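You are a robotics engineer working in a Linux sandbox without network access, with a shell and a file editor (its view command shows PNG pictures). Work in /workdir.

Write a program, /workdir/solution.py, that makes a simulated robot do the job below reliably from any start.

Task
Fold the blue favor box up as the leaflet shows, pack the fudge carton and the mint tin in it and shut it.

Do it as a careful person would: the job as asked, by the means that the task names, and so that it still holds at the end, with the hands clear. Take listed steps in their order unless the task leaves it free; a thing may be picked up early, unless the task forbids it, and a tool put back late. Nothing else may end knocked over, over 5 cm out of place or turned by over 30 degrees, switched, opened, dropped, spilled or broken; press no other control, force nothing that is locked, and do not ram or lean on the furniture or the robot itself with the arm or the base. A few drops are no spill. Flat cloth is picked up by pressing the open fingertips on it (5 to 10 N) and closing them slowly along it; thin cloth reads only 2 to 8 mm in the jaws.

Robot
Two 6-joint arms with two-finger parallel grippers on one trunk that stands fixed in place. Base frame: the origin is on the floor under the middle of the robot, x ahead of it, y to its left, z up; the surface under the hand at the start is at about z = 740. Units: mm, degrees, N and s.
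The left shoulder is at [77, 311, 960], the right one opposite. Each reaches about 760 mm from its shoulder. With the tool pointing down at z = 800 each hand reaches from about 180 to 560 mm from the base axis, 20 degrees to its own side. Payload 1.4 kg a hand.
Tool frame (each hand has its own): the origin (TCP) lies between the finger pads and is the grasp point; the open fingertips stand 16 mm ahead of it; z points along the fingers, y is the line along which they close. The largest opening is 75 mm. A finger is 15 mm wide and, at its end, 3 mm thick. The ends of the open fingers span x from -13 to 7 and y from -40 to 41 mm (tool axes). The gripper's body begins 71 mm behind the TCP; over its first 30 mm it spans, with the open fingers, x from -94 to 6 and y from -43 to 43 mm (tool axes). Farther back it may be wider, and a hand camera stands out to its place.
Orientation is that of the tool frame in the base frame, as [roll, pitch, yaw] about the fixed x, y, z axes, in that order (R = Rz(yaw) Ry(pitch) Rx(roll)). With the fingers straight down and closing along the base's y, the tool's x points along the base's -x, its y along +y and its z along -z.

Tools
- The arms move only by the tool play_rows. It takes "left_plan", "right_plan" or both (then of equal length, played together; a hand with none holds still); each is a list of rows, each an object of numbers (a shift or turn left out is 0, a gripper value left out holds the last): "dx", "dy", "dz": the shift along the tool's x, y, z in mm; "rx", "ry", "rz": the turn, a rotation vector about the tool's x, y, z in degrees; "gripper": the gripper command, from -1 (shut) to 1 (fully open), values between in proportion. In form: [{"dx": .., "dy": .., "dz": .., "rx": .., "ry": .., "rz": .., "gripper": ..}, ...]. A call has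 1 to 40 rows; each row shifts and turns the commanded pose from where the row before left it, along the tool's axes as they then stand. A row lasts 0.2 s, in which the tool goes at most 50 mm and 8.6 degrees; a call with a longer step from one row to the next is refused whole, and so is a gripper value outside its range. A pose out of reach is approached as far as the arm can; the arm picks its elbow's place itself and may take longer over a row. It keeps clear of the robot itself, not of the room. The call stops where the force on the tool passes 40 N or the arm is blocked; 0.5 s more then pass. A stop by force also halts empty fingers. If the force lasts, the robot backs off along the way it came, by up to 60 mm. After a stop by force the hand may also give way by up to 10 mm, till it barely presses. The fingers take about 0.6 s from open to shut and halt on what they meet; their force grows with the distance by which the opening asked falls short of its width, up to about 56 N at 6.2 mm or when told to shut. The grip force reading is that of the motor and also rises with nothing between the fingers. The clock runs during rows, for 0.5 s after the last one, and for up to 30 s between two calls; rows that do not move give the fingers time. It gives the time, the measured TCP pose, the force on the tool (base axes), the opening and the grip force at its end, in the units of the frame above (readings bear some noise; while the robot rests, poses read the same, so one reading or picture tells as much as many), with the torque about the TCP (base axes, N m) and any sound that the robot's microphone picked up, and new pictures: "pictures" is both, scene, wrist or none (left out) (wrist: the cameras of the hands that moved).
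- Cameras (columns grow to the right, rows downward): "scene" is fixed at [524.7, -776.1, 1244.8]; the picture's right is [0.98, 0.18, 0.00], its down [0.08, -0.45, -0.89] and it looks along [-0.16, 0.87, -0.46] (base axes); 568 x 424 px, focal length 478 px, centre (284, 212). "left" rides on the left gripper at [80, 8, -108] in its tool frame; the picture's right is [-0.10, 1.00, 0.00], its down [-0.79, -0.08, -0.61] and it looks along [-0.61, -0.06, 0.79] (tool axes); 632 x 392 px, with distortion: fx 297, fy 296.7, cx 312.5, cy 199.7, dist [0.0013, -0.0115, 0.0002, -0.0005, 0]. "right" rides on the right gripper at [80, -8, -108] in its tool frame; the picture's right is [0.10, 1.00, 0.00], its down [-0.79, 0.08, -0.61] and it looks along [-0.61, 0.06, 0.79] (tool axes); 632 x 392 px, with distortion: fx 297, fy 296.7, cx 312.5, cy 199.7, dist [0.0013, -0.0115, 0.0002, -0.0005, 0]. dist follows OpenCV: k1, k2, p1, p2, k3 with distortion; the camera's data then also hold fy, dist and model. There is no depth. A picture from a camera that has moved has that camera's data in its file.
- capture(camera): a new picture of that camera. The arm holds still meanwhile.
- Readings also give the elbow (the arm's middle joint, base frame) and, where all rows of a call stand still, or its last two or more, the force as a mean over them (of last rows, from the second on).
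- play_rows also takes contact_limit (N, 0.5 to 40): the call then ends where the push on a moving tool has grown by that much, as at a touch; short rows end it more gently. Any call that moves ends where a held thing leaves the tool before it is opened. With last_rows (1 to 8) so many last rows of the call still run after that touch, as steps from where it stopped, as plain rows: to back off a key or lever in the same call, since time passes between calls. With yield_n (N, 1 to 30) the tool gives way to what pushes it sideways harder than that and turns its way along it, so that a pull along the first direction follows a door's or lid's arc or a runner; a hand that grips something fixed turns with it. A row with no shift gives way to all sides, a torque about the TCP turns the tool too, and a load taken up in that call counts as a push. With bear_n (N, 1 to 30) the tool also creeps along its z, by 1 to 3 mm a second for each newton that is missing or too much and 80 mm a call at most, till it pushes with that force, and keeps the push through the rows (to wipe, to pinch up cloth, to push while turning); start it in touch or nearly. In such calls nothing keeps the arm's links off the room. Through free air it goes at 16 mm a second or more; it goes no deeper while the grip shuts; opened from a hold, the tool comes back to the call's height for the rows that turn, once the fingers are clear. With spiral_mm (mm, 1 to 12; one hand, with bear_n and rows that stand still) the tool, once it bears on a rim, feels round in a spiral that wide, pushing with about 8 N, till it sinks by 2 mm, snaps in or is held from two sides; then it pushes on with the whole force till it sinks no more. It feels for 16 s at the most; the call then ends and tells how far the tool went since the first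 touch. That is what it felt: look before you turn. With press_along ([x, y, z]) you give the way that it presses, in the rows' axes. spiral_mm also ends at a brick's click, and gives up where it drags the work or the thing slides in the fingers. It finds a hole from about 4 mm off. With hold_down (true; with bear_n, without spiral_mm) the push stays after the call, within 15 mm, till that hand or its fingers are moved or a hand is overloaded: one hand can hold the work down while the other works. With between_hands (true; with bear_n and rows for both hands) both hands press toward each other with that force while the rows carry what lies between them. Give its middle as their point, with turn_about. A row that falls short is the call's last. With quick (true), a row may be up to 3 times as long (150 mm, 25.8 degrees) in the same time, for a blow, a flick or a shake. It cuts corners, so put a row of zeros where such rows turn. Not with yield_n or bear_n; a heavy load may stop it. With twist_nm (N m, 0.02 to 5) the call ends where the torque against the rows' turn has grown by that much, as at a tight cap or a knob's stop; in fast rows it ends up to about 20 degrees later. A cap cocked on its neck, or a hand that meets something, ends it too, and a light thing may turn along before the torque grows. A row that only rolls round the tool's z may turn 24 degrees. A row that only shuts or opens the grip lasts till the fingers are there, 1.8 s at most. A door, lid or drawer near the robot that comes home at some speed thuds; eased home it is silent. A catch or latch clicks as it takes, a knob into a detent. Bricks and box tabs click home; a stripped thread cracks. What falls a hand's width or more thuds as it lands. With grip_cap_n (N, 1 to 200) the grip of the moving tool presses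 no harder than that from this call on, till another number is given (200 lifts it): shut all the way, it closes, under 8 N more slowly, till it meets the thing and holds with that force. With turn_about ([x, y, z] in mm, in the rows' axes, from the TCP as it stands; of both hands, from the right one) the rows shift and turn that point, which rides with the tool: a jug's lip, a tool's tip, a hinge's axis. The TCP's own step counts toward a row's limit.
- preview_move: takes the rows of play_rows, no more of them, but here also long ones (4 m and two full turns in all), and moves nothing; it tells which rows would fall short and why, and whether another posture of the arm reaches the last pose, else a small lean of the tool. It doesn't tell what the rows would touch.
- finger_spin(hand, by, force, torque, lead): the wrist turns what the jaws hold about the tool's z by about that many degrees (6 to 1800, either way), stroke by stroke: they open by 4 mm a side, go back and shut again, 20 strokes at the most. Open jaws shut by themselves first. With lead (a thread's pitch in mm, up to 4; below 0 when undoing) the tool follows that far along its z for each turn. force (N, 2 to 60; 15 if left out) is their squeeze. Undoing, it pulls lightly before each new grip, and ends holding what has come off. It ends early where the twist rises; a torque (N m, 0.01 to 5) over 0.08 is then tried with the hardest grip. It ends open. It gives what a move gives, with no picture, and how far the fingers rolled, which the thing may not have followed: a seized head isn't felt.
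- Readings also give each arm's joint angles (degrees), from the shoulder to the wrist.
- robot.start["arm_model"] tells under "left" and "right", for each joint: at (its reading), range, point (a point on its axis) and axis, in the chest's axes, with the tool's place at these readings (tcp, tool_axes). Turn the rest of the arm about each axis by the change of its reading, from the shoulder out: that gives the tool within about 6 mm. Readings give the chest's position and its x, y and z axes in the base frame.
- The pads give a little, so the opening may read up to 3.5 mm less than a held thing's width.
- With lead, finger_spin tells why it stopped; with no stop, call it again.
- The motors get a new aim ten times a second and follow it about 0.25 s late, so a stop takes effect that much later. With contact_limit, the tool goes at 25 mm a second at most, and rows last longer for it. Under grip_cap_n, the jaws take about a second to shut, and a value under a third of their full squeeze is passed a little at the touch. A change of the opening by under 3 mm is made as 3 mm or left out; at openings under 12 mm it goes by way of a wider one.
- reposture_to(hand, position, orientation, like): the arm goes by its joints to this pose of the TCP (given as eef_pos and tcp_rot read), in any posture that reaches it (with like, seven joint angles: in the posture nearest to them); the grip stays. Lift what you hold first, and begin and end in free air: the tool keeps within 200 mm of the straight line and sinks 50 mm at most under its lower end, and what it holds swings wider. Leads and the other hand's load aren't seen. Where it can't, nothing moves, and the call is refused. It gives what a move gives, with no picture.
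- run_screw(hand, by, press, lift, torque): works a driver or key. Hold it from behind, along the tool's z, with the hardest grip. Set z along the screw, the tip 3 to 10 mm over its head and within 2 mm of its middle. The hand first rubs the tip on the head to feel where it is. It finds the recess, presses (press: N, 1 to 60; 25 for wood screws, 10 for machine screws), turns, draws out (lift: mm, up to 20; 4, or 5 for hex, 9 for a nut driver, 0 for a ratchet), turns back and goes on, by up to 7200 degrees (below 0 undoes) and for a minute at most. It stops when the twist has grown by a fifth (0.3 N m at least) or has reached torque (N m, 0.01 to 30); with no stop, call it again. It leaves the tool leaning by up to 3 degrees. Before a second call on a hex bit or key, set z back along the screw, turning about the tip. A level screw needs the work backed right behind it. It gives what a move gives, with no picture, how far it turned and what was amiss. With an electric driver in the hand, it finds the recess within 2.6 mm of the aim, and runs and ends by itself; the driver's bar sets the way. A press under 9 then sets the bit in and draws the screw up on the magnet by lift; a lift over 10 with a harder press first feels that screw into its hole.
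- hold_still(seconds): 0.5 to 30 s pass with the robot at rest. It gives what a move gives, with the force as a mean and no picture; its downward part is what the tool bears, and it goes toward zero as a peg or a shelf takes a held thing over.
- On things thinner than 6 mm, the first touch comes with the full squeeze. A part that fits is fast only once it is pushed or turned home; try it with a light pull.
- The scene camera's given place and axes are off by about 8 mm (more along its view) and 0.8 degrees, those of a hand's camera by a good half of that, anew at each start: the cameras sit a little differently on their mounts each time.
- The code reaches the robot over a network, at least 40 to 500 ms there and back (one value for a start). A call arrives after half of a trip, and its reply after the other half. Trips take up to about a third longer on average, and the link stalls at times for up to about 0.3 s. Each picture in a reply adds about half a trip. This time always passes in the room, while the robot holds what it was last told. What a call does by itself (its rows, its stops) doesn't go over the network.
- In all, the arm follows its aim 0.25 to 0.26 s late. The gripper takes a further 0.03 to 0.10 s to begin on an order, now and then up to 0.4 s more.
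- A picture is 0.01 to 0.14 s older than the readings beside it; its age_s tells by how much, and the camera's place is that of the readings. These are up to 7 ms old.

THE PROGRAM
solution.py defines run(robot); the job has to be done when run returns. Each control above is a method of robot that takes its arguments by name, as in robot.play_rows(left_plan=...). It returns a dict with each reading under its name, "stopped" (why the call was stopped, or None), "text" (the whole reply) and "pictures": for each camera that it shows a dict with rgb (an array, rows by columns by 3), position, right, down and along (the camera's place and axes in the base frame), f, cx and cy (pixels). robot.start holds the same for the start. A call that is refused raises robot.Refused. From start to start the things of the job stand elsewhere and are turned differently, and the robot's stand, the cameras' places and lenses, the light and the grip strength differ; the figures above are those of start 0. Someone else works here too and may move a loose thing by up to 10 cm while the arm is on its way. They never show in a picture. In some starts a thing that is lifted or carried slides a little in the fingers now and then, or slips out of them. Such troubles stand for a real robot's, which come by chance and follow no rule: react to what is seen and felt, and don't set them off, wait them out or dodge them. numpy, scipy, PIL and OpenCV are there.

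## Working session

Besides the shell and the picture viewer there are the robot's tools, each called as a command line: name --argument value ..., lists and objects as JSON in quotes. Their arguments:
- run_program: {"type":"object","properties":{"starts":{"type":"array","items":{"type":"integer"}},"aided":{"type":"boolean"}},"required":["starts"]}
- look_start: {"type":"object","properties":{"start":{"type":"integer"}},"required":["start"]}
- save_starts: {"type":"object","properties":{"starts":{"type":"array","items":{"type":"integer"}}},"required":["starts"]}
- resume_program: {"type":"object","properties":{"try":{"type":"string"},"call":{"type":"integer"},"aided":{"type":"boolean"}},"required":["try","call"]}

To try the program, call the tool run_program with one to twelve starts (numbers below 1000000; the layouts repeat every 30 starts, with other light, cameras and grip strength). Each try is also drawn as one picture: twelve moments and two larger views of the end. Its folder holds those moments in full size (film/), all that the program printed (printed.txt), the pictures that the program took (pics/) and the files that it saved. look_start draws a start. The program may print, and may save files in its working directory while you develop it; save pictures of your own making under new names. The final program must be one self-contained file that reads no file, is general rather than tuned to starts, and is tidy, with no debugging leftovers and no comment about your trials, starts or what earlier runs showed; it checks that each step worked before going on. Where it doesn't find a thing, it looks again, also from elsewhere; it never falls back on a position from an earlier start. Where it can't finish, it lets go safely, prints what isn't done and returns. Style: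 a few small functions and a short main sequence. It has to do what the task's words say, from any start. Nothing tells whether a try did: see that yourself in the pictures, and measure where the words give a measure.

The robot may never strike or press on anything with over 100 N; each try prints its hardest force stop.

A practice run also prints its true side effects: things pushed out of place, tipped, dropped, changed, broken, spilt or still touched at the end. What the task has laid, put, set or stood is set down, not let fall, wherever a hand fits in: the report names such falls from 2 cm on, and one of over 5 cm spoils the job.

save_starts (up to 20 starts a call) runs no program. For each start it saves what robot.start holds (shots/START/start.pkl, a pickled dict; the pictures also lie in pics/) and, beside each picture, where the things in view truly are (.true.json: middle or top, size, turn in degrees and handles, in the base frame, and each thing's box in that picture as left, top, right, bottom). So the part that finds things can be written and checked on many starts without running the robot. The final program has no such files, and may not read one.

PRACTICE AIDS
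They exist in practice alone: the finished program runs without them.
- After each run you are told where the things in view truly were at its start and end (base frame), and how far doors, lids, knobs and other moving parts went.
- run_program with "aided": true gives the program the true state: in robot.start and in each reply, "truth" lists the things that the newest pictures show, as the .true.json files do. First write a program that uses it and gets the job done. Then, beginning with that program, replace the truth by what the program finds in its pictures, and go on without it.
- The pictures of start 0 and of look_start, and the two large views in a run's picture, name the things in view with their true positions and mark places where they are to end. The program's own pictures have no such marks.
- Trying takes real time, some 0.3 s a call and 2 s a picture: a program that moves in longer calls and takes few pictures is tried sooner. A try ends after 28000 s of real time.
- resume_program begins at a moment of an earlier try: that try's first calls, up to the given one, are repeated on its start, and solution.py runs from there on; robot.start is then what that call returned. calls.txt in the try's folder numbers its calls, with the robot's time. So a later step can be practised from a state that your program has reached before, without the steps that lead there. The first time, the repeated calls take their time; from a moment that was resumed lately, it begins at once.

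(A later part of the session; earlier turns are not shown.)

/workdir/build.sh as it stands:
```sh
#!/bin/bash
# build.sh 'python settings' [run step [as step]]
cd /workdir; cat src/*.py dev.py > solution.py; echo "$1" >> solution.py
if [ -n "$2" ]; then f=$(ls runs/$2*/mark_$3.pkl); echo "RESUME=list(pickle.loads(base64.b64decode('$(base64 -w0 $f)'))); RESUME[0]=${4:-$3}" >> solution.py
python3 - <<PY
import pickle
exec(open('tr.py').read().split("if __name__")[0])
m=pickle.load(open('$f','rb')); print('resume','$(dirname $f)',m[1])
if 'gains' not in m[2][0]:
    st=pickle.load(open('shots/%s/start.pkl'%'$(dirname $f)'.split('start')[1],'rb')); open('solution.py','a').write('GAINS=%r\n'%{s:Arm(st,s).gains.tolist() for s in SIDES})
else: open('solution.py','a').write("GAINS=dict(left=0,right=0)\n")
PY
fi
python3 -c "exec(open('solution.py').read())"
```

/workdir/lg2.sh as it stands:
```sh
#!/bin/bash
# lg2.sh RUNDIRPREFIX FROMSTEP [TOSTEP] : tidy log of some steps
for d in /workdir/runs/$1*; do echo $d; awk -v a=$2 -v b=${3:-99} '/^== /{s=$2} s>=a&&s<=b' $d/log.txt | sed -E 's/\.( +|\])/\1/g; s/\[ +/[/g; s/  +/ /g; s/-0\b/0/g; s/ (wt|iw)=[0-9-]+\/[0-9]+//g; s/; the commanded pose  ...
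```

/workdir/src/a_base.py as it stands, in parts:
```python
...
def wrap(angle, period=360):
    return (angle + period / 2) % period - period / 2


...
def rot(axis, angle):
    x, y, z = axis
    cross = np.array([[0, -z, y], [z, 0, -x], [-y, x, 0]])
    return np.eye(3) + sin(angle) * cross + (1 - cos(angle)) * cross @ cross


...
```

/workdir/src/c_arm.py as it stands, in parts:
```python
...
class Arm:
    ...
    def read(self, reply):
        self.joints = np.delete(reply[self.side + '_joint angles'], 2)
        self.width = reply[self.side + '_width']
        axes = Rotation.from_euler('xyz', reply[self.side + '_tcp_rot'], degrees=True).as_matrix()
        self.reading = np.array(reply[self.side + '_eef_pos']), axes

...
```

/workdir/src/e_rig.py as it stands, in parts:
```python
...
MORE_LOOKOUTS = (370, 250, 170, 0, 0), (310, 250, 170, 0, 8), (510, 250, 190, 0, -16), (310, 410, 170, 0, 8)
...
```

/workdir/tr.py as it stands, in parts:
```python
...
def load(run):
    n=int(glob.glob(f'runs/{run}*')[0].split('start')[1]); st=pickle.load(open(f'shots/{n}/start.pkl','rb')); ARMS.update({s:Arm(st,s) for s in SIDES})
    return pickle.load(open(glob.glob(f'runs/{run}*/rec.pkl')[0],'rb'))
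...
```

```bash
cd /workdir; ls runs | tail -3; grep -n "def overbend" -A24 src/g_fold.py | head -30
./build.sh "VERB=2; KEEP=1; WATCH=('lower_lid','tuck_flap','overbend','_over','lift','roll_front','lock_front','pinch')"
```

```text
097_start6
098_start6
099_start6
76:def overbend(rig, frame, width, table, top, moment):
77-    """Bends a steep panel over to the angle top, holds it there and eases off."""
78-    worker, hinge, angle, more, down = frame.worker, (table + 3) * Z, 65, 0, 0
79-    worker.use(frame.mirror * [-2, -22, 16])
80-    for _ in range(13):
81-        aim = min(top, angle + 30)
82-        reach, tilt = width - np.interp(aim, [110, 150], [18, 11]), np.interp(aim, [60, 150], [4, 28])
83-        force = normal(aim) * (moment / reach + more) - down * Z
84-        rig.move({worker: [frame(hinge + polar(aim, reach), lean(tilt), force, 44)]}, speed=5, rest=3 * int(aim == top))
85-        _, y, z = frame.where(worker) - hinge
86-        angle = heading([-y, z]) % 360
87-        if angle > top - 1.5:
88-            break
89-        if aim > 135:
90-            down += min(4, .25 * (aim - angle))
91-        else:
92-            more += max(0, .06 * (aim - angle - 8))
93-    rig.wait(8)
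94-    back = [frame(polar(angle, width - 10), lean(20)) for angle in np.linspace(top, 55, 5)]
95-    rig.move({worker: back + [frame([0, -width, 90], lean(20))]}, speed=10)
96-
97-
98-def crease(rig, name, hinge, inward, width, pin, top, moment):
99-    """Folds up a panel that lies on the table; one that fell just short before is bent farther."""
100-    frame = Frame(rig, hinge, inward)
```

run_program --starts '[8,9,10,11]' --aided true

```text
start 8: the program ran to its end; ended at 1402 s after 576 calls; force stops 0; side effects: none; picture: runs/100_start8/film.png
truly, at the start (base frame, mm): blue favor box middle [465.0, 34.0, 741.0], turned -146.0 degrees; fudge carton middle [426.0, 290.0, 749.0], turned 166.0 degrees; blue favor box inside top [466.0, 33.0, 743.0], turned -146.0 degrees; mint tin middle [396.0, -403.0, 749.0], turned -176.0 degrees; blue favor box right back ear middle [421.0, -100.0, 741.0], turned to 0.0 degrees (shut 90.0, open 0.0); blue favor box right lid wing middle [478.0, -165.0, 741.0], turned to 0.0 degrees (shut 90.0, open 0.0); blue favor box right front ear middle [324.0, 44.0, 741.0], turned to -0.0 degrees (shut 90.0, open 0.0); blue favor box inner wall middle [385.0, 154.0, 741.0], turned to -0.0 degrees (shut 90.0, open 0.0); blue favor box wall top middle [401.0, 131.0, 741.0], turned to -0.0 degrees (shut 90.0, open 0.0); blue favor box front wall middle [417.0, 107.0, 741.0], turned to -0.0 degrees (shut 90.0, open 0.0); blue favor box right side middle [372.0, -28.0, 741.0], turned to -0.0 degrees (shut 90.0, open 0.0); blue favor box back wall middle [514.0, -38.0, 741.0], turned to -0.0 degrees (shut 90.0, open 0.0); blue favor box lid middle [560.0, -106.0, 741.0], turned to -0.0 degrees (shut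 90.0, open 0.0); blue favor box left front ear middle [510.0, 169.0, 741.0], turned to -0.0 degrees (shut 90.0, open 0.0); blue favor box lid flap middle [603.0, -171.0, 741.0], turned to 0.0 degrees (shut 90.0, open 0.0); blue favor box left side middle [558.0, 97.0, 741.0], turned to -0.0 degrees (shut 90.0, open 0.0)
truly, at the end (base frame, mm): blue favor box middle [357.0, 43.0, 741.0], turned -172.0 degrees; blue favor box wall top middle [349.0, 101.0, 793.0], turned to 87.4 degrees (shut 90.0, open 0.0); blue favor box front wall middle [348.0, 105.0, 767.0], turned to 89.4 degrees (shut 90.0, open 0.0); blue favor box lid flap middle [350.0, 93.0, 771.0], turned to 86.9 degrees (shut 90.0, open 0.0); blue favor box inner wall middle [349.0, 98.0, 768.0], turned to 91.8 degrees (shut 90.0, open 0.0); blue favor box back wall middle [365.0, -19.0, 767.0], turned to 87.5 degrees (shut 90.0, open 0.0); blue favor box lid middle [358.0, 36.0, 792.0], turned to 92.7 degrees (shut 90.0, open 0.0); blue favor box left side middle [442.0, 55.0, 767.0], turned to 91.2 degrees (shut 90.0, open 0.0); blue favor box right lid wing middle [278.0, 28.0, 774.0], turned to 96.5 degrees (shut 90.0, open 0.0); blue favor box right side middle [271.0, 32.0, 767.0], turned to 90.3 degrees (shut 90.0, open 0.0); leaflet middle [791.0, -25.0, 873.0], turned -94.0 degrees
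truly, parts that move: blue favor box right back ear turns from 90 (shut) to 0 (open) degrees: 0 at the start, -66.7 to 149.4 on the way, 89.5 at the end; blue favor box right lid wing turns from 90 (shut) to 0 (open) degrees: 0 at the start, 0 to 161.6 on the way, 96.5 at the end; blue favor box right front ear turns from 90 (shut) to 0 (open) degrees: -0 at the start, -63.6 to 150.3 on the way, 89.6 at the end; blue favor box inner wall turns from 90 (shut) to 0 (open) degrees: -0 at the start, -0 to 110.1 on the way, 91.8 at the end; blue favor box wall top turns from 90 (shut) to 0 (open) degrees: -0 at the start, -0 to 98.4 on the way, 87.4 at the end; blue favor box front wall turns from 90 (shut) to 0 (open) degrees: -0 at the start, -0.1 to 90.5 on the way, 89.4 at the end; blue favor box right side turns from 90 (shut) to 0 (open) degrees: -0 at the start, -0 to 157.3 on the way, 90.3 at the end; blue favor box back wall turns from 90 (shut) to 0 (open) degrees: -0 at the start, -5.5 to 90.5 on the way, 87.5 at the end
Trouble while trying to fold the right lid wing: the panel slipped off the finger
The box is folded, packed and shut.

start 9: the program ran to its end; ended at 1443 s after 578 calls; force stops 0; side effects: none; picture: runs/100_start9/film.png
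truly, at the start (base frame, mm): blue favor box middle [537.0, 53.0, 741.0], turned 43.0 degrees; fudge carton middle [595.0, 251.0, 749.0], turned -165.0 degrees; blue favor box inside top [536.0, 54.0, 743.0], turned 43.0 degrees; mint tin middle [402.0, -112.0, 749.0], turned 85.0 degrees; blue favor box lid flap middle [368.0, 232.0, 741.0], turned to 0.0 degrees (shut 90.0, open 0.0); blue favor box right lid wing middle [492.0, 247.0, 741.0], turned to 0.0 degrees (shut 90.0, open 0.0)
truly, at the end (base frame, mm): blue favor box wall top middle [358.0, 107.0, 793.0], turned to 85.0 degrees (shut 90.0, open 0.0); blue favor box front wall middle [358.0, 110.0, 767.0], turned to 89.5 degrees (shut 90.0, open 0.0); blue favor box inner wall middle [359.0, 103.0, 768.0], turned to 94.1 degrees (shut 90.0, open 0.0); blue favor box back wall middle [372.0, -13.0, 767.0], turned to 87.7 degrees (shut 90.0, open 0.0); blue favor box lid flap middle [359.0, 99.0, 766.0], turned to 84.7 degrees (shut 90.0, open 0.0); blue favor box lid middle [366.0, 42.0, 790.0], turned to 95.1 degrees (shut 90.0, open 0.0); blue favor box left lid wing middle [445.0, 53.0, 771.0], turned to 95.5 degrees (shut 90.0, open 0.0); blue favor box left side middle [450.0, 58.0, 767.0], turned to 90.5 degrees (shut 90.0, open 0.0); blue favor box right lid wing middle [285.0, 35.0, 771.0], turned to 94.0 degrees (shut 90.0, open 0.0); blue favor box right side middle [279.0, 40.0, 767.0], turned to 90.2 degrees (shut 90.0, open 0.0)
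truly, parts that move: blue favor box lid flap turns from 90 (shut) to 0 (open) degrees: 0 at the start, 0 to 107.3 on the way, 84.7 at the end; blue favor box right lid wing turns from 90 (shut) to 0 (open) degrees: 0 at the start, 0 to 157.9 on the way, 94 at the end; blue favor box lid turns from 90 (shut) to 0 (open) degrees: -0 at the start, -0.2 to 95.1 on the way, 95.1 at the end; blue favor box left lid wing turns from 90 (shut) to 0 (open) degrees: 0 at the start, 0 to 160.7 on the way, 95.5 at the end; blue favor box back wall turns from 90 (shut) to 0 (open) degrees: -0 at the start, -2.7 to 90.5 on the way, 87.7 at the end; blue favor box left back ear turns from 90 (shut) to 0 (open) degrees: 0 at the start, -30.6 to 149.2 on the way, 89.5 at the end; blue favor box left front ear turns from 90 (shut) to 0 (open) degrees: -0 at the start, -30.6 to 149 on the way, 89.6 at the end; blue favor box left side turns from 90 (shut) to 0 (open) degrees: -0 at the start, -0 to 147.4 on the way, 90.5 at the end
Trouble while trying to fold the right front ear: a hand could not follow its path
The box is folded, packed and shut.

start 10: the program ran to its end; ended at 1317 s after 581 calls; force stops 0; side effects: none; picture: runs/100_start10/film.png
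truly, at the start (base frame, mm): blue favor box middle [405.0, -110.0, 741.0], turned -80.0 degrees; fudge carton middle [485.0, 168.0, 749.0], turned -30.0 degrees; blue favor box inside top [407.0, -109.0, 743.0], turned -80.0 degrees; mint tin middle [293.0, -345.0, 749.0], turned -20.0 degrees; blue favor box right front ear middle [339.0, -235.0, 741.0], turned to -0.0 degrees (shut 90.0, open 0.0); blue favor box left front ear middle [299.0, -15.0, 741.0], turned to -0.0 degrees (shut 90.0, open 0.0); blue favor box front wall middle [319.0, -125.0, 741.0], turned to -0.0 degrees (shut 90.0, open 0.0); blue favor box wall top middle [291.0, -130.0, 741.0], turned to -0.0 degrees (shut 90.0, open 0.0); blue favor box right side middle [425.0, -220.0, 741.0], turned to -0.0 degrees (shut 90.0, open 0.0); blue favor box inner wall middle [263.0, -135.0, 741.0], turned to -0.0 degrees (shut 90.0, open 0.0); blue favor box left side middle [385.0, 1.0, 741.0], turned to -0.0 degrees (shut 90.0, open 0.0); blue favor box right back ear middle [510.0, -205.0, 741.0], turned to 0.0 degrees (shut 90.0, open 0.0); blue favor box left back ear middle [471.0, 16.0, 741.0], turned to 0.0 degrees (shut 90.0, open 0.0); blue favor box back wall middle [491.0, -94.0, 741.0], turned to -0.0 degrees (shut 90.0, open 0.0); blue favor box right lid wing middle [592.0, -178.0, 741.0], turned to 0.0 degrees (shut 90.0, open 0.0); blue favor box lid middle [572.0, -80.0, 741.0], turned to -0.0 degrees (shut 90.0, open 0.0)
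truly, at the end (base frame, mm): blue favor box wall top middle [350.0, 105.0, 792.0], turned to 94.4 degrees (shut 90.0, open 0.0); blue favor box front wall middle [350.0, 108.0, 767.0], turned to 89.5 degrees (shut 90.0, open 0.0); blue favor box inner wall middle [351.0, 101.0, 767.0], turned to 84.7 degrees (shut 90.0, open 0.0); blue favor box lid flap middle [351.0, 97.0, 765.0], turned to 84.0 degrees (shut 90.0, open 0.0); blue favor box back wall middle [363.0, -15.0, 767.0], turned to 87.7 degrees (shut 90.0, open 0.0); blue favor box lid middle [357.0, 40.0, 789.0], turned to 95.6 degrees (shut 90.0, open 0.0); blue favor box left lid wing middle [437.0, 50.0, 770.0], turned to 92.9 degrees (shut 90.0, open 0.0); blue favor box left side middle [442.0, 56.0, 767.0], turned to 90.9 degrees (shut 90.0, open 0.0); blue favor box right lid wing middle [277.0, 33.0, 771.0], turned to 95.2 degrees (shut 90.0, open 0.0); blue favor box right side middle [271.0, 38.0, 767.0], turned to 90.8 degrees (shut 90.0, open 0.0)
truly, parts that move: blue favor box right front ear turns from 90 (shut) to 0 (open) degrees: -0 at the start, -32.4 to 149.1 on the way, 89.6 at the end; blue favor box left front ear turns from 90 (shut) to 0 (open) degrees: -0 at the start, -34.4 to 149.4 on the way, 89.6 at the end; blue favor box front wall turns from 90 (shut) to 0 (open) degrees: -0 at the start, -0 to 90.5 on the way, 89.5 at the end; blue favor box wall top turns from 90 (shut) to 0 (open) degrees: -0 at the start, -0 to 98.3 on the way, 94.4 at the end; blue favor box right side turns from 90 (shut) to 0 (open) degrees: -0 at the start, -0 to 147.8 on the way, 90.8 at the end; blue favor box inner wall turns from 90 (shut) to 0 (open) degrees: -0 at the start, -0.8 to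 105.2 on the way, 84.7 at the end; blue favor box left side turns from 90 (shut) to 0 (open) degrees: -0 at the start, -0 to 148.3 on the way, 90.9 at the end; blue favor box right back ear turns from 90 (shut) to 0 (open) degrees: 0 at the start, -32.3 to 148 on the way, 89.5 at the end
The box is folded, packed and shut.

start 11: the program ran to its end; ended at 1411 s after 586 calls; force stops 0; side effects: none; picture: runs/100_start11/film.png
truly, at the start (base frame, mm): blue favor box middle [434.0, -120.0, 741.0], turned -55.0 degrees; fudge carton middle [482.0, 146.0, 749.0], turned -35.0 degrees; blue favor box inside top [436.0, -119.0, 743.0], turned -55.0 degrees; mint tin middle [303.0, -339.0, 749.0], turned 91.0 degrees; blue favor box right front ear middle [427.0, -262.0, 741.0], turned to -0.0 degrees (shut 90.0, open 0.0); blue favor box inner wall middle [316.0, -203.0, 741.0], turned to -0.0 degrees (shut 90.0, open 0.0); blue favor box wall top middle [339.0, -187.0, 741.0], turned to -0.0 degrees (shut 90.0, open 0.0); blue favor box front wall middle [363.0, -170.0, 741.0], turned to -0.0 degrees (shut 90.0, open 0.0); blue favor box right side middle [499.0, -212.0, 741.0], turned to -0.0 degrees (shut 90.0, open 0.0); blue favor box left front ear middle [298.0, -78.0, 741.0], turned to -0.0 degrees (shut 90.0, open 0.0); blue favor box right back ear middle [570.0, -162.0, 741.0], turned to 0.0 degrees (shut 90.0, open 0.0); blue favor box back wall middle [506.0, -70.0, 741.0], turned to -0.0 degrees (shut 90.0, open 0.0); blue favor box left side middle [370.0, -28.0, 741.0], turned to -0.0 degrees (shut 90.0, open 0.0); blue favor box right lid wing middle [633.0, -104.0, 741.0], turned to 0.0 degrees (shut 90.0, open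 0.0); blue favor box left back ear middle [441.0, 22.0, 741.0], turned to 0.0 degrees (shut 90.0, open 0.0); blue favor box lid middle [573.0, -23.0, 741.0], turned to -0.0 degrees (shut 90.0, open 0.0)
truly, at the end (base frame, mm): blue favor box wall top middle [358.0, 110.0, 793.0], turned to 88.2 degrees (shut 90.0, open 0.0); blue favor box front wall middle [358.0, 113.0, 767.0], turned to 89.4 degrees (shut 90.0, open 0.0); blue favor box inner wall middle [359.0, 106.0, 768.0], turned to 91.0 degrees (shut 90.0, open 0.0); blue favor box lid flap middle [360.0, 101.0, 769.0], turned to 86.3 degrees (shut 90.0, open 0.0); blue favor box back wall middle [375.0, -10.0, 767.0], turned to 87.6 degrees (shut 90.0, open 0.0); blue favor box lid middle [368.0, 45.0, 791.0], turned to 93.4 degrees (shut 90.0, open 0.0); blue favor box left side middle [452.0, 64.0, 767.0], turned to 90.8 degrees (shut 90.0, open 0.0); blue favor box right lid wing middle [288.0, 36.0, 773.0], turned to 95.7 degrees (shut 90.0, open 0.0); blue favor box right side middle [281.0, 40.0, 767.0], turned to 90.6 degrees (shut 90.0, open 0.0); leaflet middle [814.0, -217.0, 873.0], turned -102.0 degrees
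truly, parts that move: blue favor box right front ear turns from 90 (shut) to 0 (open) degrees: -0 at the start, -31.9 to 150.4 on the way, 89.6 at the end; blue favor box inner wall turns from 90 (shut) to 0 (open) degrees: -0 at the start, -1.4 to 108.3 on the way, 91 at the end; blue favor box wall top turns from 90 (shut) to 0 (open) degrees: -0 at the start, -0 to 98.2 on the way, 88.2 at the end; blue favor box front wall turns from 90 (shut) to 0 (open) degrees: -0 at the start, -0 to 90.5 on the way, 89.4 at the end; blue favor box right side turns from 90 (shut) to 0 (open) degrees: -0 at the start, -0 to 147.7 on the way, 90.6 at the end; blue favor box left front ear turns from 90 (shut) to 0 (open) degrees: -0 at the start, -27.9 to 150.2 on the way, 89.6 at the end; blue favor box right back ear turns from 90 (shut) to 0 (open) degrees: 0 at the start, -31.9 to 146.6 on the way, 89.5 at the end; blue favor box back wall turns from 90 (shut) to 0 (open) degrees: -0 at the start, -3.9 to 90.5 on the way, 87.6 at the end
The box is folded, packed and shut.
```

View /workdir/runs/100_start10/film.png

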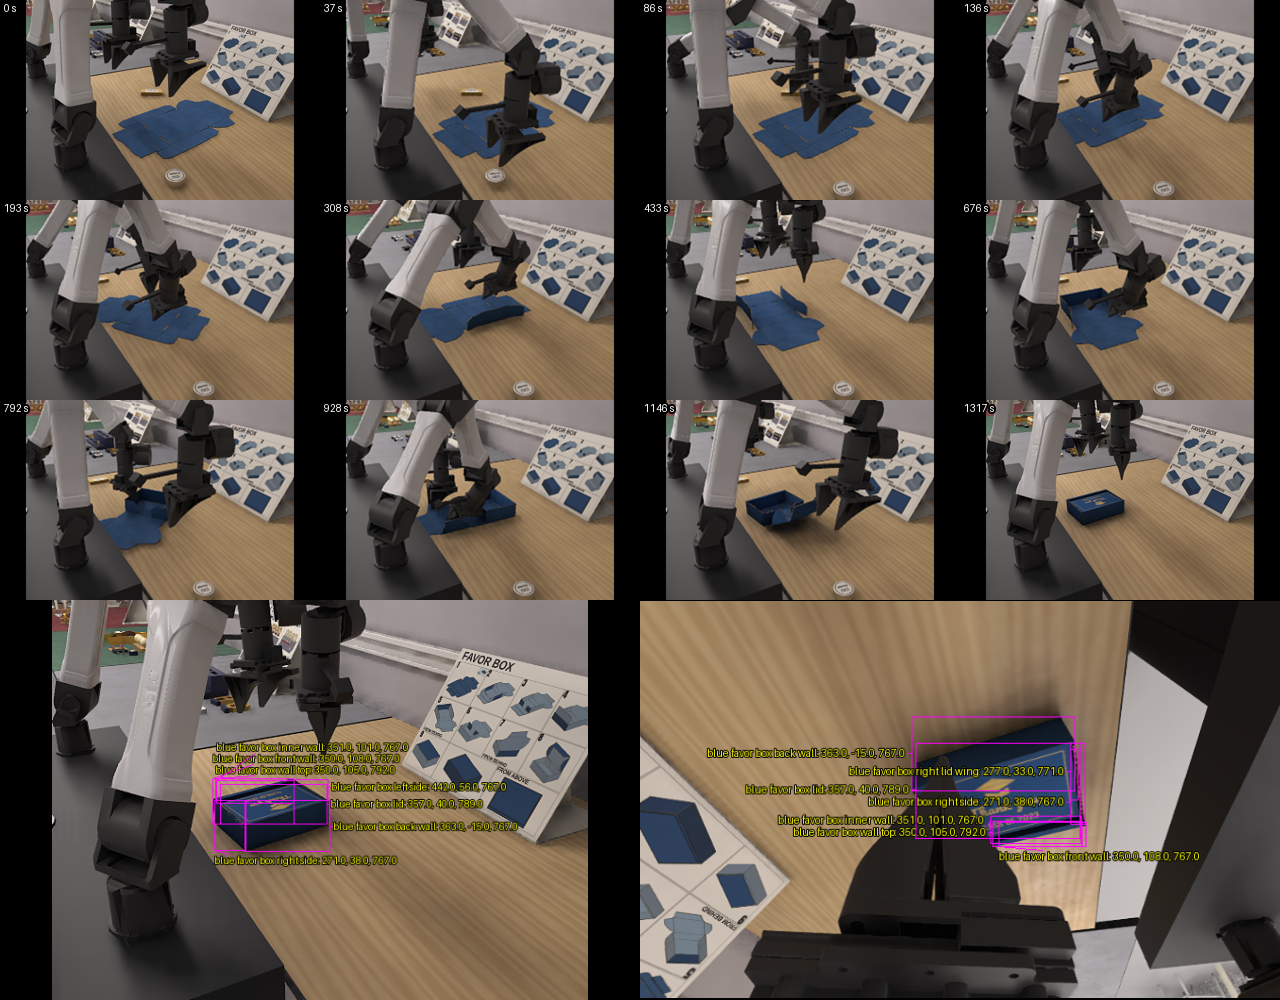

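```bash
cd /workdir; grep -A4 "out of reach" runs/100_start9/log.txt | cut -c1-400; ./lg2.sh 100_start8 12 12 | head -14
```

```text
   ! ("left hand out of reach, approached as far as the arm can: row 1 (row 1: the arm can't take that pose from this posture; short by 0.0 mm and 4.0 degrees)", [('left', [29.2, 27.3, 0.0, 118.4, 36.2, 89.9, 24.8], [28.8, 25.5, 119.2, 34.0, 89.0, 26.6]),
 ('right', [32.5, 37.6, 0.0, 121.7, -5.8, 62.6, 37.8], [32.8, 42.1, 124.2, -1.2, 69.5, 36.2])])
  TROUBLE #203 a hand could not follow its path ['step:1238', 'fold_ear:1019', 'grip:607']
  #211 step lr ok 0.80 [341.  85.  90.] err [-1. -3. -1.] rfe=92/90 1s
== 8 fold the front wall and the wall top and the inner wall call 211 t 539
/workdir/runs/100_start8
== 12 fold the right lid wing call 370 t 920
 #372 step lr ok 0.88 [477 3 0] err [-3 -2 0] rlw=0/1 1s
 #374 hold rl ok 0.84 [477 4 0] err [-3 -1 0] 1s
 #378 meet l ok 0.77 [478 4 0] err [-2 -1 0] 0s
 381 lift:16 l[-5 -41 9] d[-5 14 -2] w57 F[-1 -7 -6] rlw=12 BOX[0 1 0 0]
 382 lift:16 l[-6 -40 7] d[-6 -3 -12] w57 F[-4 -14 0] rlw=10 
 383 lift:16 l[11 6 34] d[11 36 5] w56 F[2 1 -2] rlw=13 
 TROUBLE #383 the panel slipped off the finger ['step:1238', 'fold_wing:992', 'crease:978', 'nip:934']
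 #391 step lr ok 0.84 [477 3 1] err [-2 0 1] rlw=12/13 1s
 #393 hold rl ok 0.85 [477 3 0] err [-2 0 0] 1s
 #397 meet l ok 0.79 [477 4 0] err [-2 0 0] 0s
 400 lift:16 l[-3 -38 10] d[-3 15 0] w57 F[-1 -5 -4] rlw=26 BOX[-1 0 0 0]
 401 lift:16 l[-4 -39 6] d[-4 -4 -9] w57 F[-4 -9 2] rlw=21 
```

```bash
cd /workdir; for s in 8 9 10 11; do ./lg2.sh 100_start$s 4 5 | grep -E "overbend:8|step" | sed -E 's/ F\[[^]]*\]//; s/overbend:8 //; s/ w4[45]//; s/ [lr][fb]e=-?[0-9]+//g' | cut -c1-70 | tr '\n' '|'; echo; done; for s in 8 9 10 11; do echo; ./lg2.sh 100_start$s 17 | grep -E "lower_lid:1[3-9]|tuck_flap|step" | sed -E 's/ F\[[^]]*\]//g; s/ [lr]\[[^]]*\] d\[[^]]*\] w[0-9]+//g; s/(tuck_flap|lower_lid)//' | tr '\n' '|' | cut -c1-900; done
```

```text
 #45 step lr ok 0.94 [464 32 124] err [-1 -2 0] ls=0/0 2s| 99 r[-4 3 38] d[-4 1 2] ls=93 | 100 r[-4 22 32] d[-4 1 0] ls=125 | 101 r[-4 27 25] d[-4 -8 4] ls=138 | 102 r[-4 29 23] d[-4 -7 2] ls=141 | 103 r[-4 29 22] d[-4 -7 1] | 104 r[-4 30 20] d[-4 -6 -1] ls=145 | 105 r[-4 30 20] d[-4 -6 -2] | 106 r[-4 30 20] d[-4 -6 -2] ls=147 | 107 r[-4 30 19] d[-4 -6 -2] w43 | #112 step lr ok 0.89 [455 -3 2] err [-2 0 0] ls=88/89 2s| #114 step lr ok 0.90 [453 -5 2] err [-4 -2 0] rs=-1/0 2s| 137 l[-5 4 38] d[-5 1 4] rs=95 | 138 l[-5 23 31] d[-5 1 1] rs=126 | 139 l[-6 29 24] d[-6 -6 4] rs=140 | 140 l[-6 30 23] d[-6 -6 3] rs=142 | 141 l[-6 30 21] d[-6 -6 2] rs=143 | 142 l[-6 30 20] d[-6 -6 0] rs=145 | 143 l[-6 30 19] d[-6 -5 -1] rs=146 | 144 l[-6 30 18] d[-6 -5 -2] | 145 l[-6 31 18] d[-6 -5 -2] | #150 step lr ok 0.77 [454 -3 2] err [-3 -1 0] rs=91/93/-35/-36 1s|
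 #56 step lr ok 0.93 [537 47 -47] err [0 -6 0] ls=1/0 2s| 93 r[-5 1 38] d[-5 -2 3] ls=87 | 94 r[-5 21 33] d[-5 3 2] ls=122 | 95 r[-6 29 26] d[-6 -6 6] ls=138 | 96 r[-6 31 22] d[-6 -4 2] ls=142 | 97 r[-7 31 21] d[-7 -5 1] | 98 r[-6 31 21] d[-6 -4 1] | 99 r[-7 31 20] d[-7 -4 0] ls=145 | 100 r[-7 31 19] d[-7 -4 -1] | 101 r[-6 32 19] d[-6 -4 -1] ls=147 | #106 step lr ok 0.86 [459 10 -3] err [-2 -4 -1] ls=86/88 2s| #108 step lr ok 0.91 [458 10 -3] err [-3 -4 -1] rs=0/0 1s| 132 l[-6 4 38] d[-6 1 3] rs=91 | 133 l[-6 26 30] d[-6 5 -1] rs=130 | 134 l[-6 31 25] d[-6 -4 5] rs=139 | 135 l[-6 32 24] d[-6 -4 3] rs=141 | 136 l[-7 32 22] d[-7 -3 2] rs=143 | 137 l[-6 33 21] d[-6 -3 1] rs=144 | 138 l[-6 33 21] d[-6 -2 0] | 139 l[-6 33 20] d[-6 -2 -1] rs=147 | #144 step lr ok 0.87 [458 7 -3] err [-3 -4 0] rs=87/88 2s|
 #56 step lr ok 0.91 [416 -109 191] err [11 1 1] ls=-1/0 2s| 118 r[-2 6 42] d[-2 3 6] ls=92 | 119 r[-2 24 36] d[-2 1 5] ls=122 | 120 r[-2 33 30] d[-2 -2 8] ls=137 | 121 r[-3 34 27] d[-3 -2 6] ls=140 | 122 r[-3 35 26] d[-3 -1 4] ls=143 | 123 r[-2 35 26] d[-2 0 4] | 124 r[-2 35 24] d[-2 0 3] ls=146 | 125 r[-2 36 23] d[-2 0 1] | #130 step lr ok 0.86 [452 3 361] err [7 1 0] ls=87/88 2s| #132 step lr ok 0.92 [450 4 361] err [5 2 0] rs=0/0 1s| 156 l[-5 4 34] d[-5 1 3] rs=94 | 157 l[-5 23 27] d[-5 2 0] rs=128 | 158 l[-5 30 21] d[-5 -6 4] rs=139 | 159 l[-6 31 19] d[-6 -5 2] rs=142 | 160 l[-6 31 18] d[-6 -4 1] rs=144 | 161 l[-6 32 16] d[-6 -4 0] rs=145 | 162 l[-7 32 16] d[-7 -4 -1] w43 | 163 l[-6 32 16] d[-6 -4 -1] w43 rs=147 | #168 step lr ok 0.91 [451 4 361] err [6 2 0] rs=88/88 1s|
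 #56 step lr ok 0.94 [423 -120 215] err [-11 0 0] ls=-1/0 2s| 123 r[-6 2 35] d[-6 0 2] ls=88 | 124 r[-6 20 31] d[-6 0 1] ls=119 | 125 r[-7 28 23] d[-7 -8 4] ls=136 | 126 r[-7 28 21] d[-7 -7 3] ls=138 | 127 r[-7 29 19] d[-7 -7 1] ls=140 | 128 r[-6 30 19] d[-6 -6 0] ls=142 | 129 r[-7 30 17] d[-7 -6 -1] ls=144 | 130 r[-7 30 16] d[-7 -6 -3] | #135 step lr ok 0.88 [460 6 357] err [-11 1 0] ls=86/87 2s| #137 step lr ok 0.84 [458 4 357] err [-13 -1 0] rs=0/0 2s| 161 l[-8 3 38] d[-8 0 5] rs=91 | 162 l[-8 21 29] d[-8 0 0] rs=124 | 163 l[-8 28 22] d[-8 -8 3] rs=138 | 164 l[-8 28 20] d[-8 -7 1] rs=140 | 165 l[-8 29 19] d[-8 -7 0] | 166 l[-8 29 18] d[-8 -7 -1] rs=143 | 167 l[-8 29 17] d[-8 -7 -2] | 168 l[-7 30 16] d[-7 -6 -3] rs=146 | #173 step lr ok 0.91 [459 6 357] err [-12 2 0] rs=87/88 2s|

 #540 step lr ok 0.88 [353 42 99] err [-3 2 0] bw=28/32 lid=6/0 lf=56/58 4s| 552 :13 | 553 :14 lid=54 BOX[0 2 0 0]| 554 :15 BOX[1 1 0 -1]| 557 :16 lid=55 lbe=90 | 559 :14 | 560 :15 lid=63 lf=63 | 561 :16 | 563 :17 | 564 :19 lf=77 | 565 :19 lid=66 lf=97 | 566 :19 lf=107 | 567 :19 lid=68 lf=111 | 568 :19 lid=73 lf=109 | 569 :21 lid=79 lf=104 | 570 :21 lid=86 lf=93 | 571 :21 lid=92 lf=89 | 573 :23 | 574 :24 bw=88 lf=87 | #576 step lr ok 0.86 [354 43 98] err [-3 0 0] bw=94/88 lid=83/93 lf=86/87 4s|

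 #542 step lr ok 0.86 [358 40 98] err [-3 -2 -1] bw=28/32 lid=7/0 lf=56/59 4s| 554 :13 | 555 :14 BOX[0 1 0 0]| 556 :15 | 559 :16 lid=58 lbe=90 BOX[1 1 0 -1]| 561 :14 | 562 :15 lid=63 BOX[-1 -1 0 0]| 563 :16 | 565 :17 BOX[0 1 0 0]| 566 :19 lid=66 lf=62 BOX[0 1 0 1]| 567 :19 lf=84 | 568 :19 lid=64 lf=107 BOX[2 1 0 -1]| 569 :19 lid=70 lf=104 BOX[0 1 0 0]| 570 :19 lid=75 lf=101 | 571 :21 lid=76 lf=104 BOX[2 1 0 -2]| 572 :21 bw=89 lid=83 lf=95 | 573 :21 lid=94 lf=86 BOX[0 1 0 0]| 575 :23 | 576 :24 | #578 step lr ok 0.85 [362 44 96] err [-3 -5 0] bw=91/88 lid=85/95 lf=86/85 4s|

 #545 step lr ok 0.84 [357 42 460] err [5 2 0] bw=25/30 lid=7/0 lf=53/56 4s| 557 :13 | 558 :14 lid=54 BOX[0 2 0 -1]| 559 :15 BOX[1 0 0 0]| 562 :16 lid=58 lbe=90 | 564 :14 | 565 :15 lid=64 | 566 :16 | 568 :17 | 569 :19 lf=69 | 570 :19 lf=83 | 571 :19 bw=86 lf=108 BOX[4 3 0 -3]| 572 :19 bw=88 lid=71 | 573 :19 lid=76 lf=106 | 574 :21 lf=112 | 575 :21 lid=79 lf=96 | 576 :21 lid=96 lf=84 BOX[0 1 0 0]| 578 :23 | 579 :24 | #581 step lr ok 0.86 [362 47 456] err [6 0 0] bw=93/88 lid=84/96 lf=86/84 4s|

 #550 step lr ok 0.87 [355 52 459] err [-12 3 0] bw=28/32 lid=7/0 lf=55/59 4s| 562 :13 | 563 :14 BOX[0 1 0 0]| 564 :15 BOX[0 1 0 -1]| 567 :16 lid=58 lbe=90 | 569 :14 | 570 :15 lid=60 lf=65 | 571 :16 | 573 :17 | 574 :19 lid=66 lf=73 | 575 :19 lf=90 | 576 :19 lid=64 lf=104 | 577 :19 lid=74 lf=109 | 578 :19 lid=79 | 579 :21 lid=76 lf=102 | 580 :21 lid=82 lf=96 BOX[0 1 0 0]| 581 :21 lid=91 lf=89 | 583 :23 BOX[0 1 0 0]| 584 :24 bw=88 lid=93 lf=86 | #586 step lr ok 0.84 [354 54 458] err [-13 2 0] bw=93/88 lid=84/93 lf=86/86 4s|
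```

```bash
cd /workdir; for s in 8 10; do ./lg2.sh 100_start$s 8 8 | grep -vE "lift:|hold|meet" | sed -E 's/ F\[[^]]*\]//g' | cut -c1-130; done; grep -c . runs/100_start*/log.txt; grep -h "lift:16" runs/100_start*/log.txt | sed -E 's/.*d\[ *([-0-9.]+) +([-0-9.]+) +([-0-9.]+)\].*/\2/' | sort -n | tail -12 | tr '\n' ' '
```

```text
/workdir/runs/100_start8
== 8 fold the front wall and the wall top and the inner wall call 210 t 532
 #212 step lr ok 0.82 [345 88 90] err [-2 0 0] fw=-3/0 4s
 #245 step lr ok 0.82 [344 87 90] err [-2 -1 0] fw=21/21 4s
 250 roll_front:13 l[-2 -120 35] d[-2 -2 -1] w56 fw=21 wt=30 iw=3 BOX[-1 0 0 0]
 #251 roll_front l ok 0.83 [344 87 90] err [-2 -1 0] 0s
 252 roll_front:15 l[-1 -98 39] d[1 3 4] w56 fw=23 wt=35 
 253 roll_front:15 l[-1 -82 52] d[0 4 3] w56 fw=34 wt=38 iw=5 
 254 roll_front:15 l[-1 -65 61] d[0 4 4] w56 fw=45 wt=41 
 255 roll_front:15 l[-1 -55 66] d[0 1 3] w56 fw=51 wt=45 iw=7 
 256 roll_front:15 l[0 -40 68] d[1 2 3] w56 fw=59 wt=51 iw=8 
 257 roll_front:15 l[0 -11 69] d[1 5 1] w56 fw=81 
 258 roll_front:15 l[-1 4 63] d[0 -1 1] w56 fw=90 wt=57 iw=10 
 259 roll_front:16 l[0 7 51] d[0 -5 -1] w56 wt=80 iw=12 
 260 roll_front:21 l[-2 15 41] d[-2 -3 -3] w48 wt=95 
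 261 roll_front:21 l[-2 18 37] d[-2 -1 1] w40 wt=98 iw=17 
 262 roll_front:21 l[-2 15 34] d[-2 -1 6] w34 iw=25 
 263 pinch:1 l[0 15 5] d[0 1 0] w33 iw=54 
 264 pinch:1 l[1 3 5] d[1 -1 -2] w8 wt=71 iw=109 
 265 pinch:1 l[5 3 9] d[5 -1 2] w14 
 266 pinch:1 l[3 4 31] d[3 0 3] w14 
 267 pinch:1 l[4 3 31] d[4 0 5] w8 
 ! heard: click, click
 269 pinch:1 l[4 3 28] d[4 -1 8] w10 wt=80 iw=100 
 270 pinch:1 l[4 2 18] d[4 -1 -2] w10 wt=82 iw=99 
 271 pinch:1 l[3 2 7] d[3 -2 -13] w9 
 272 pinch:1 l[3 3 9] d[3 -1 -9] w9 
 #277 step lr ok 0.75 [344 87 89] err [-2 -1 -1] fw=89/90 4s
/workdir/runs/100_start10
== 8 fold the front wall and the wall top and the inner wall call 228 t 534
 #230 step lr ok 0.87 [344 83 450] err [5 2 0] fw=0/0 4s
 #262 step lr ok 0.85 [344 83 450] err [5 1 0] fw=25/23 4s
 267 roll_front:13 l[2 -126 28] d[2 0 0] w56 fw=23 wt=20 iw=1 BOX[0 -1 0 0]
 #268 roll_front l ok 0.85 [341 86 450] err [2 4 0] 0s
 269 roll_front:15 l[2 -104 31] d[1 2 3] w56 fw=25 wt=22 
 270 roll_front:15 l[2 -88 47] d[1 3 1] w56 fw=35 wt=25 iw=3 
 271 roll_front:15 l[2 -69 59] d[1 2 1] w56 fw=47 wt=28 
 272 roll_front:15 l[3 -52 67] d[2 2 3] w56 fw=56 wt=31 iw=5 
 273 roll_front:15 l[3 -34 69] d[2 5 4] w56 fw=68 wt=36 iw=7 
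 274 roll_front:15 l[2 -9 70] d[2 5 3] w56 fw=88 wt=32 
 275 roll_front:15 l[3 4 63] d[2 -4 0] w56 fw=90 wt=52 iw=10 lfe=90 rfe=90 
 276 roll_front:16 l[2 7 51] d[2 -5 -1] w56 wt=77 
 277 roll_front:21 l[3 12 44] d[3 -6 0] w48 wt=92 rs=90 
 278 roll_front:21 l[2 18 38] d[2 -1 2] w40 wt=98 iw=13 ls=90 
 279 roll_front:21 l[2 19 35] d[2 3 6] w35 iw=20 
 280 pinch:1 l[3 18 8] d[3 4 3] w31 iw=54 
 281 pinch:1 l[3 6 8] d[3 3 1] w9 wt=75 iw=105 
 282 pinch:1 l[5 6 8] d[5 2 1] w13 wt=79 iw=100 
 283 pinch:1 l[4 7 29] d[4 2 1] w13 
 284 pinch:1 l[4 7 28] d[4 4 2] w9 
 ! heard: click, click
 286 pinch:1 l[4 6 26] d[4 2 6] w9 wt=80 
 287 pinch:1 l[4 6 24] d[4 2 4] w10 
 288 pinch:1 l[4 6 14] d[4 2 -6] w10 wt=85 iw=96 
 289 pinch:1 l[4 6 16] d[4 3 -2] w9 
 #294 step lr ok 0.83 [344 84 450] err [5 1 0] fw=89/90 4s
runs/100_start10/log.txt:241
runs/100_start11/log.txt:241
runs/100_start8/log.txt:245
runs/100_start9/log.txt:241
8. 8. 9. 10. 10. 10. 10. 11. 11. 14. 15. 36. 
```

```bash
cd /workdir; cat > t19.py <<'E'
import pickle,glob,sys,numpy as np
exec(open('tr.py').read().split("if __name__")[0])
for f in sorted(sum((glob.glob(f'runs/{r}*/mark_17.pkl') for r in sys.argv[1].split(',')),[])):
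    T=pickle.load(open(f,'rb'))[5]; b=T['box']; A=rot(Z,b['yaw']-90); o=[]
    for n in ('fudge carton','mint tin'):
        o.append(((np.array(T[n]['centre'])-b['centre'])@A).round(0)); 
    print(f.split('/')[1],*o,round(wrap(T['fudge carton']['yaw']-b['yaw']+90,180)))
E
python3 t19.py 092,095,100
```

```text
092_start1 [ -2. -31.  11.] [-1. 37. 11.] 1
092_start2 [ -6. -36.  11.] [-1. 35. 11.] 1
095_start5 [ -3. -32.  11.] [-2. 34. 11.] 0
095_start7 [ -4. -33.  11.] [-5. 37. 11.] 1
100_start10 [ -2. -36.  11.] [-0. 38. 11.] -1
100_start11 [ -4. -33.  11.] [-6. 37. 11.] 0
100_start8 [ -1. -32.  11.] [-4. 33. 11.] 1
100_start9 [ -6. -31.  11.] [ 1. 40. 11.] 0
```

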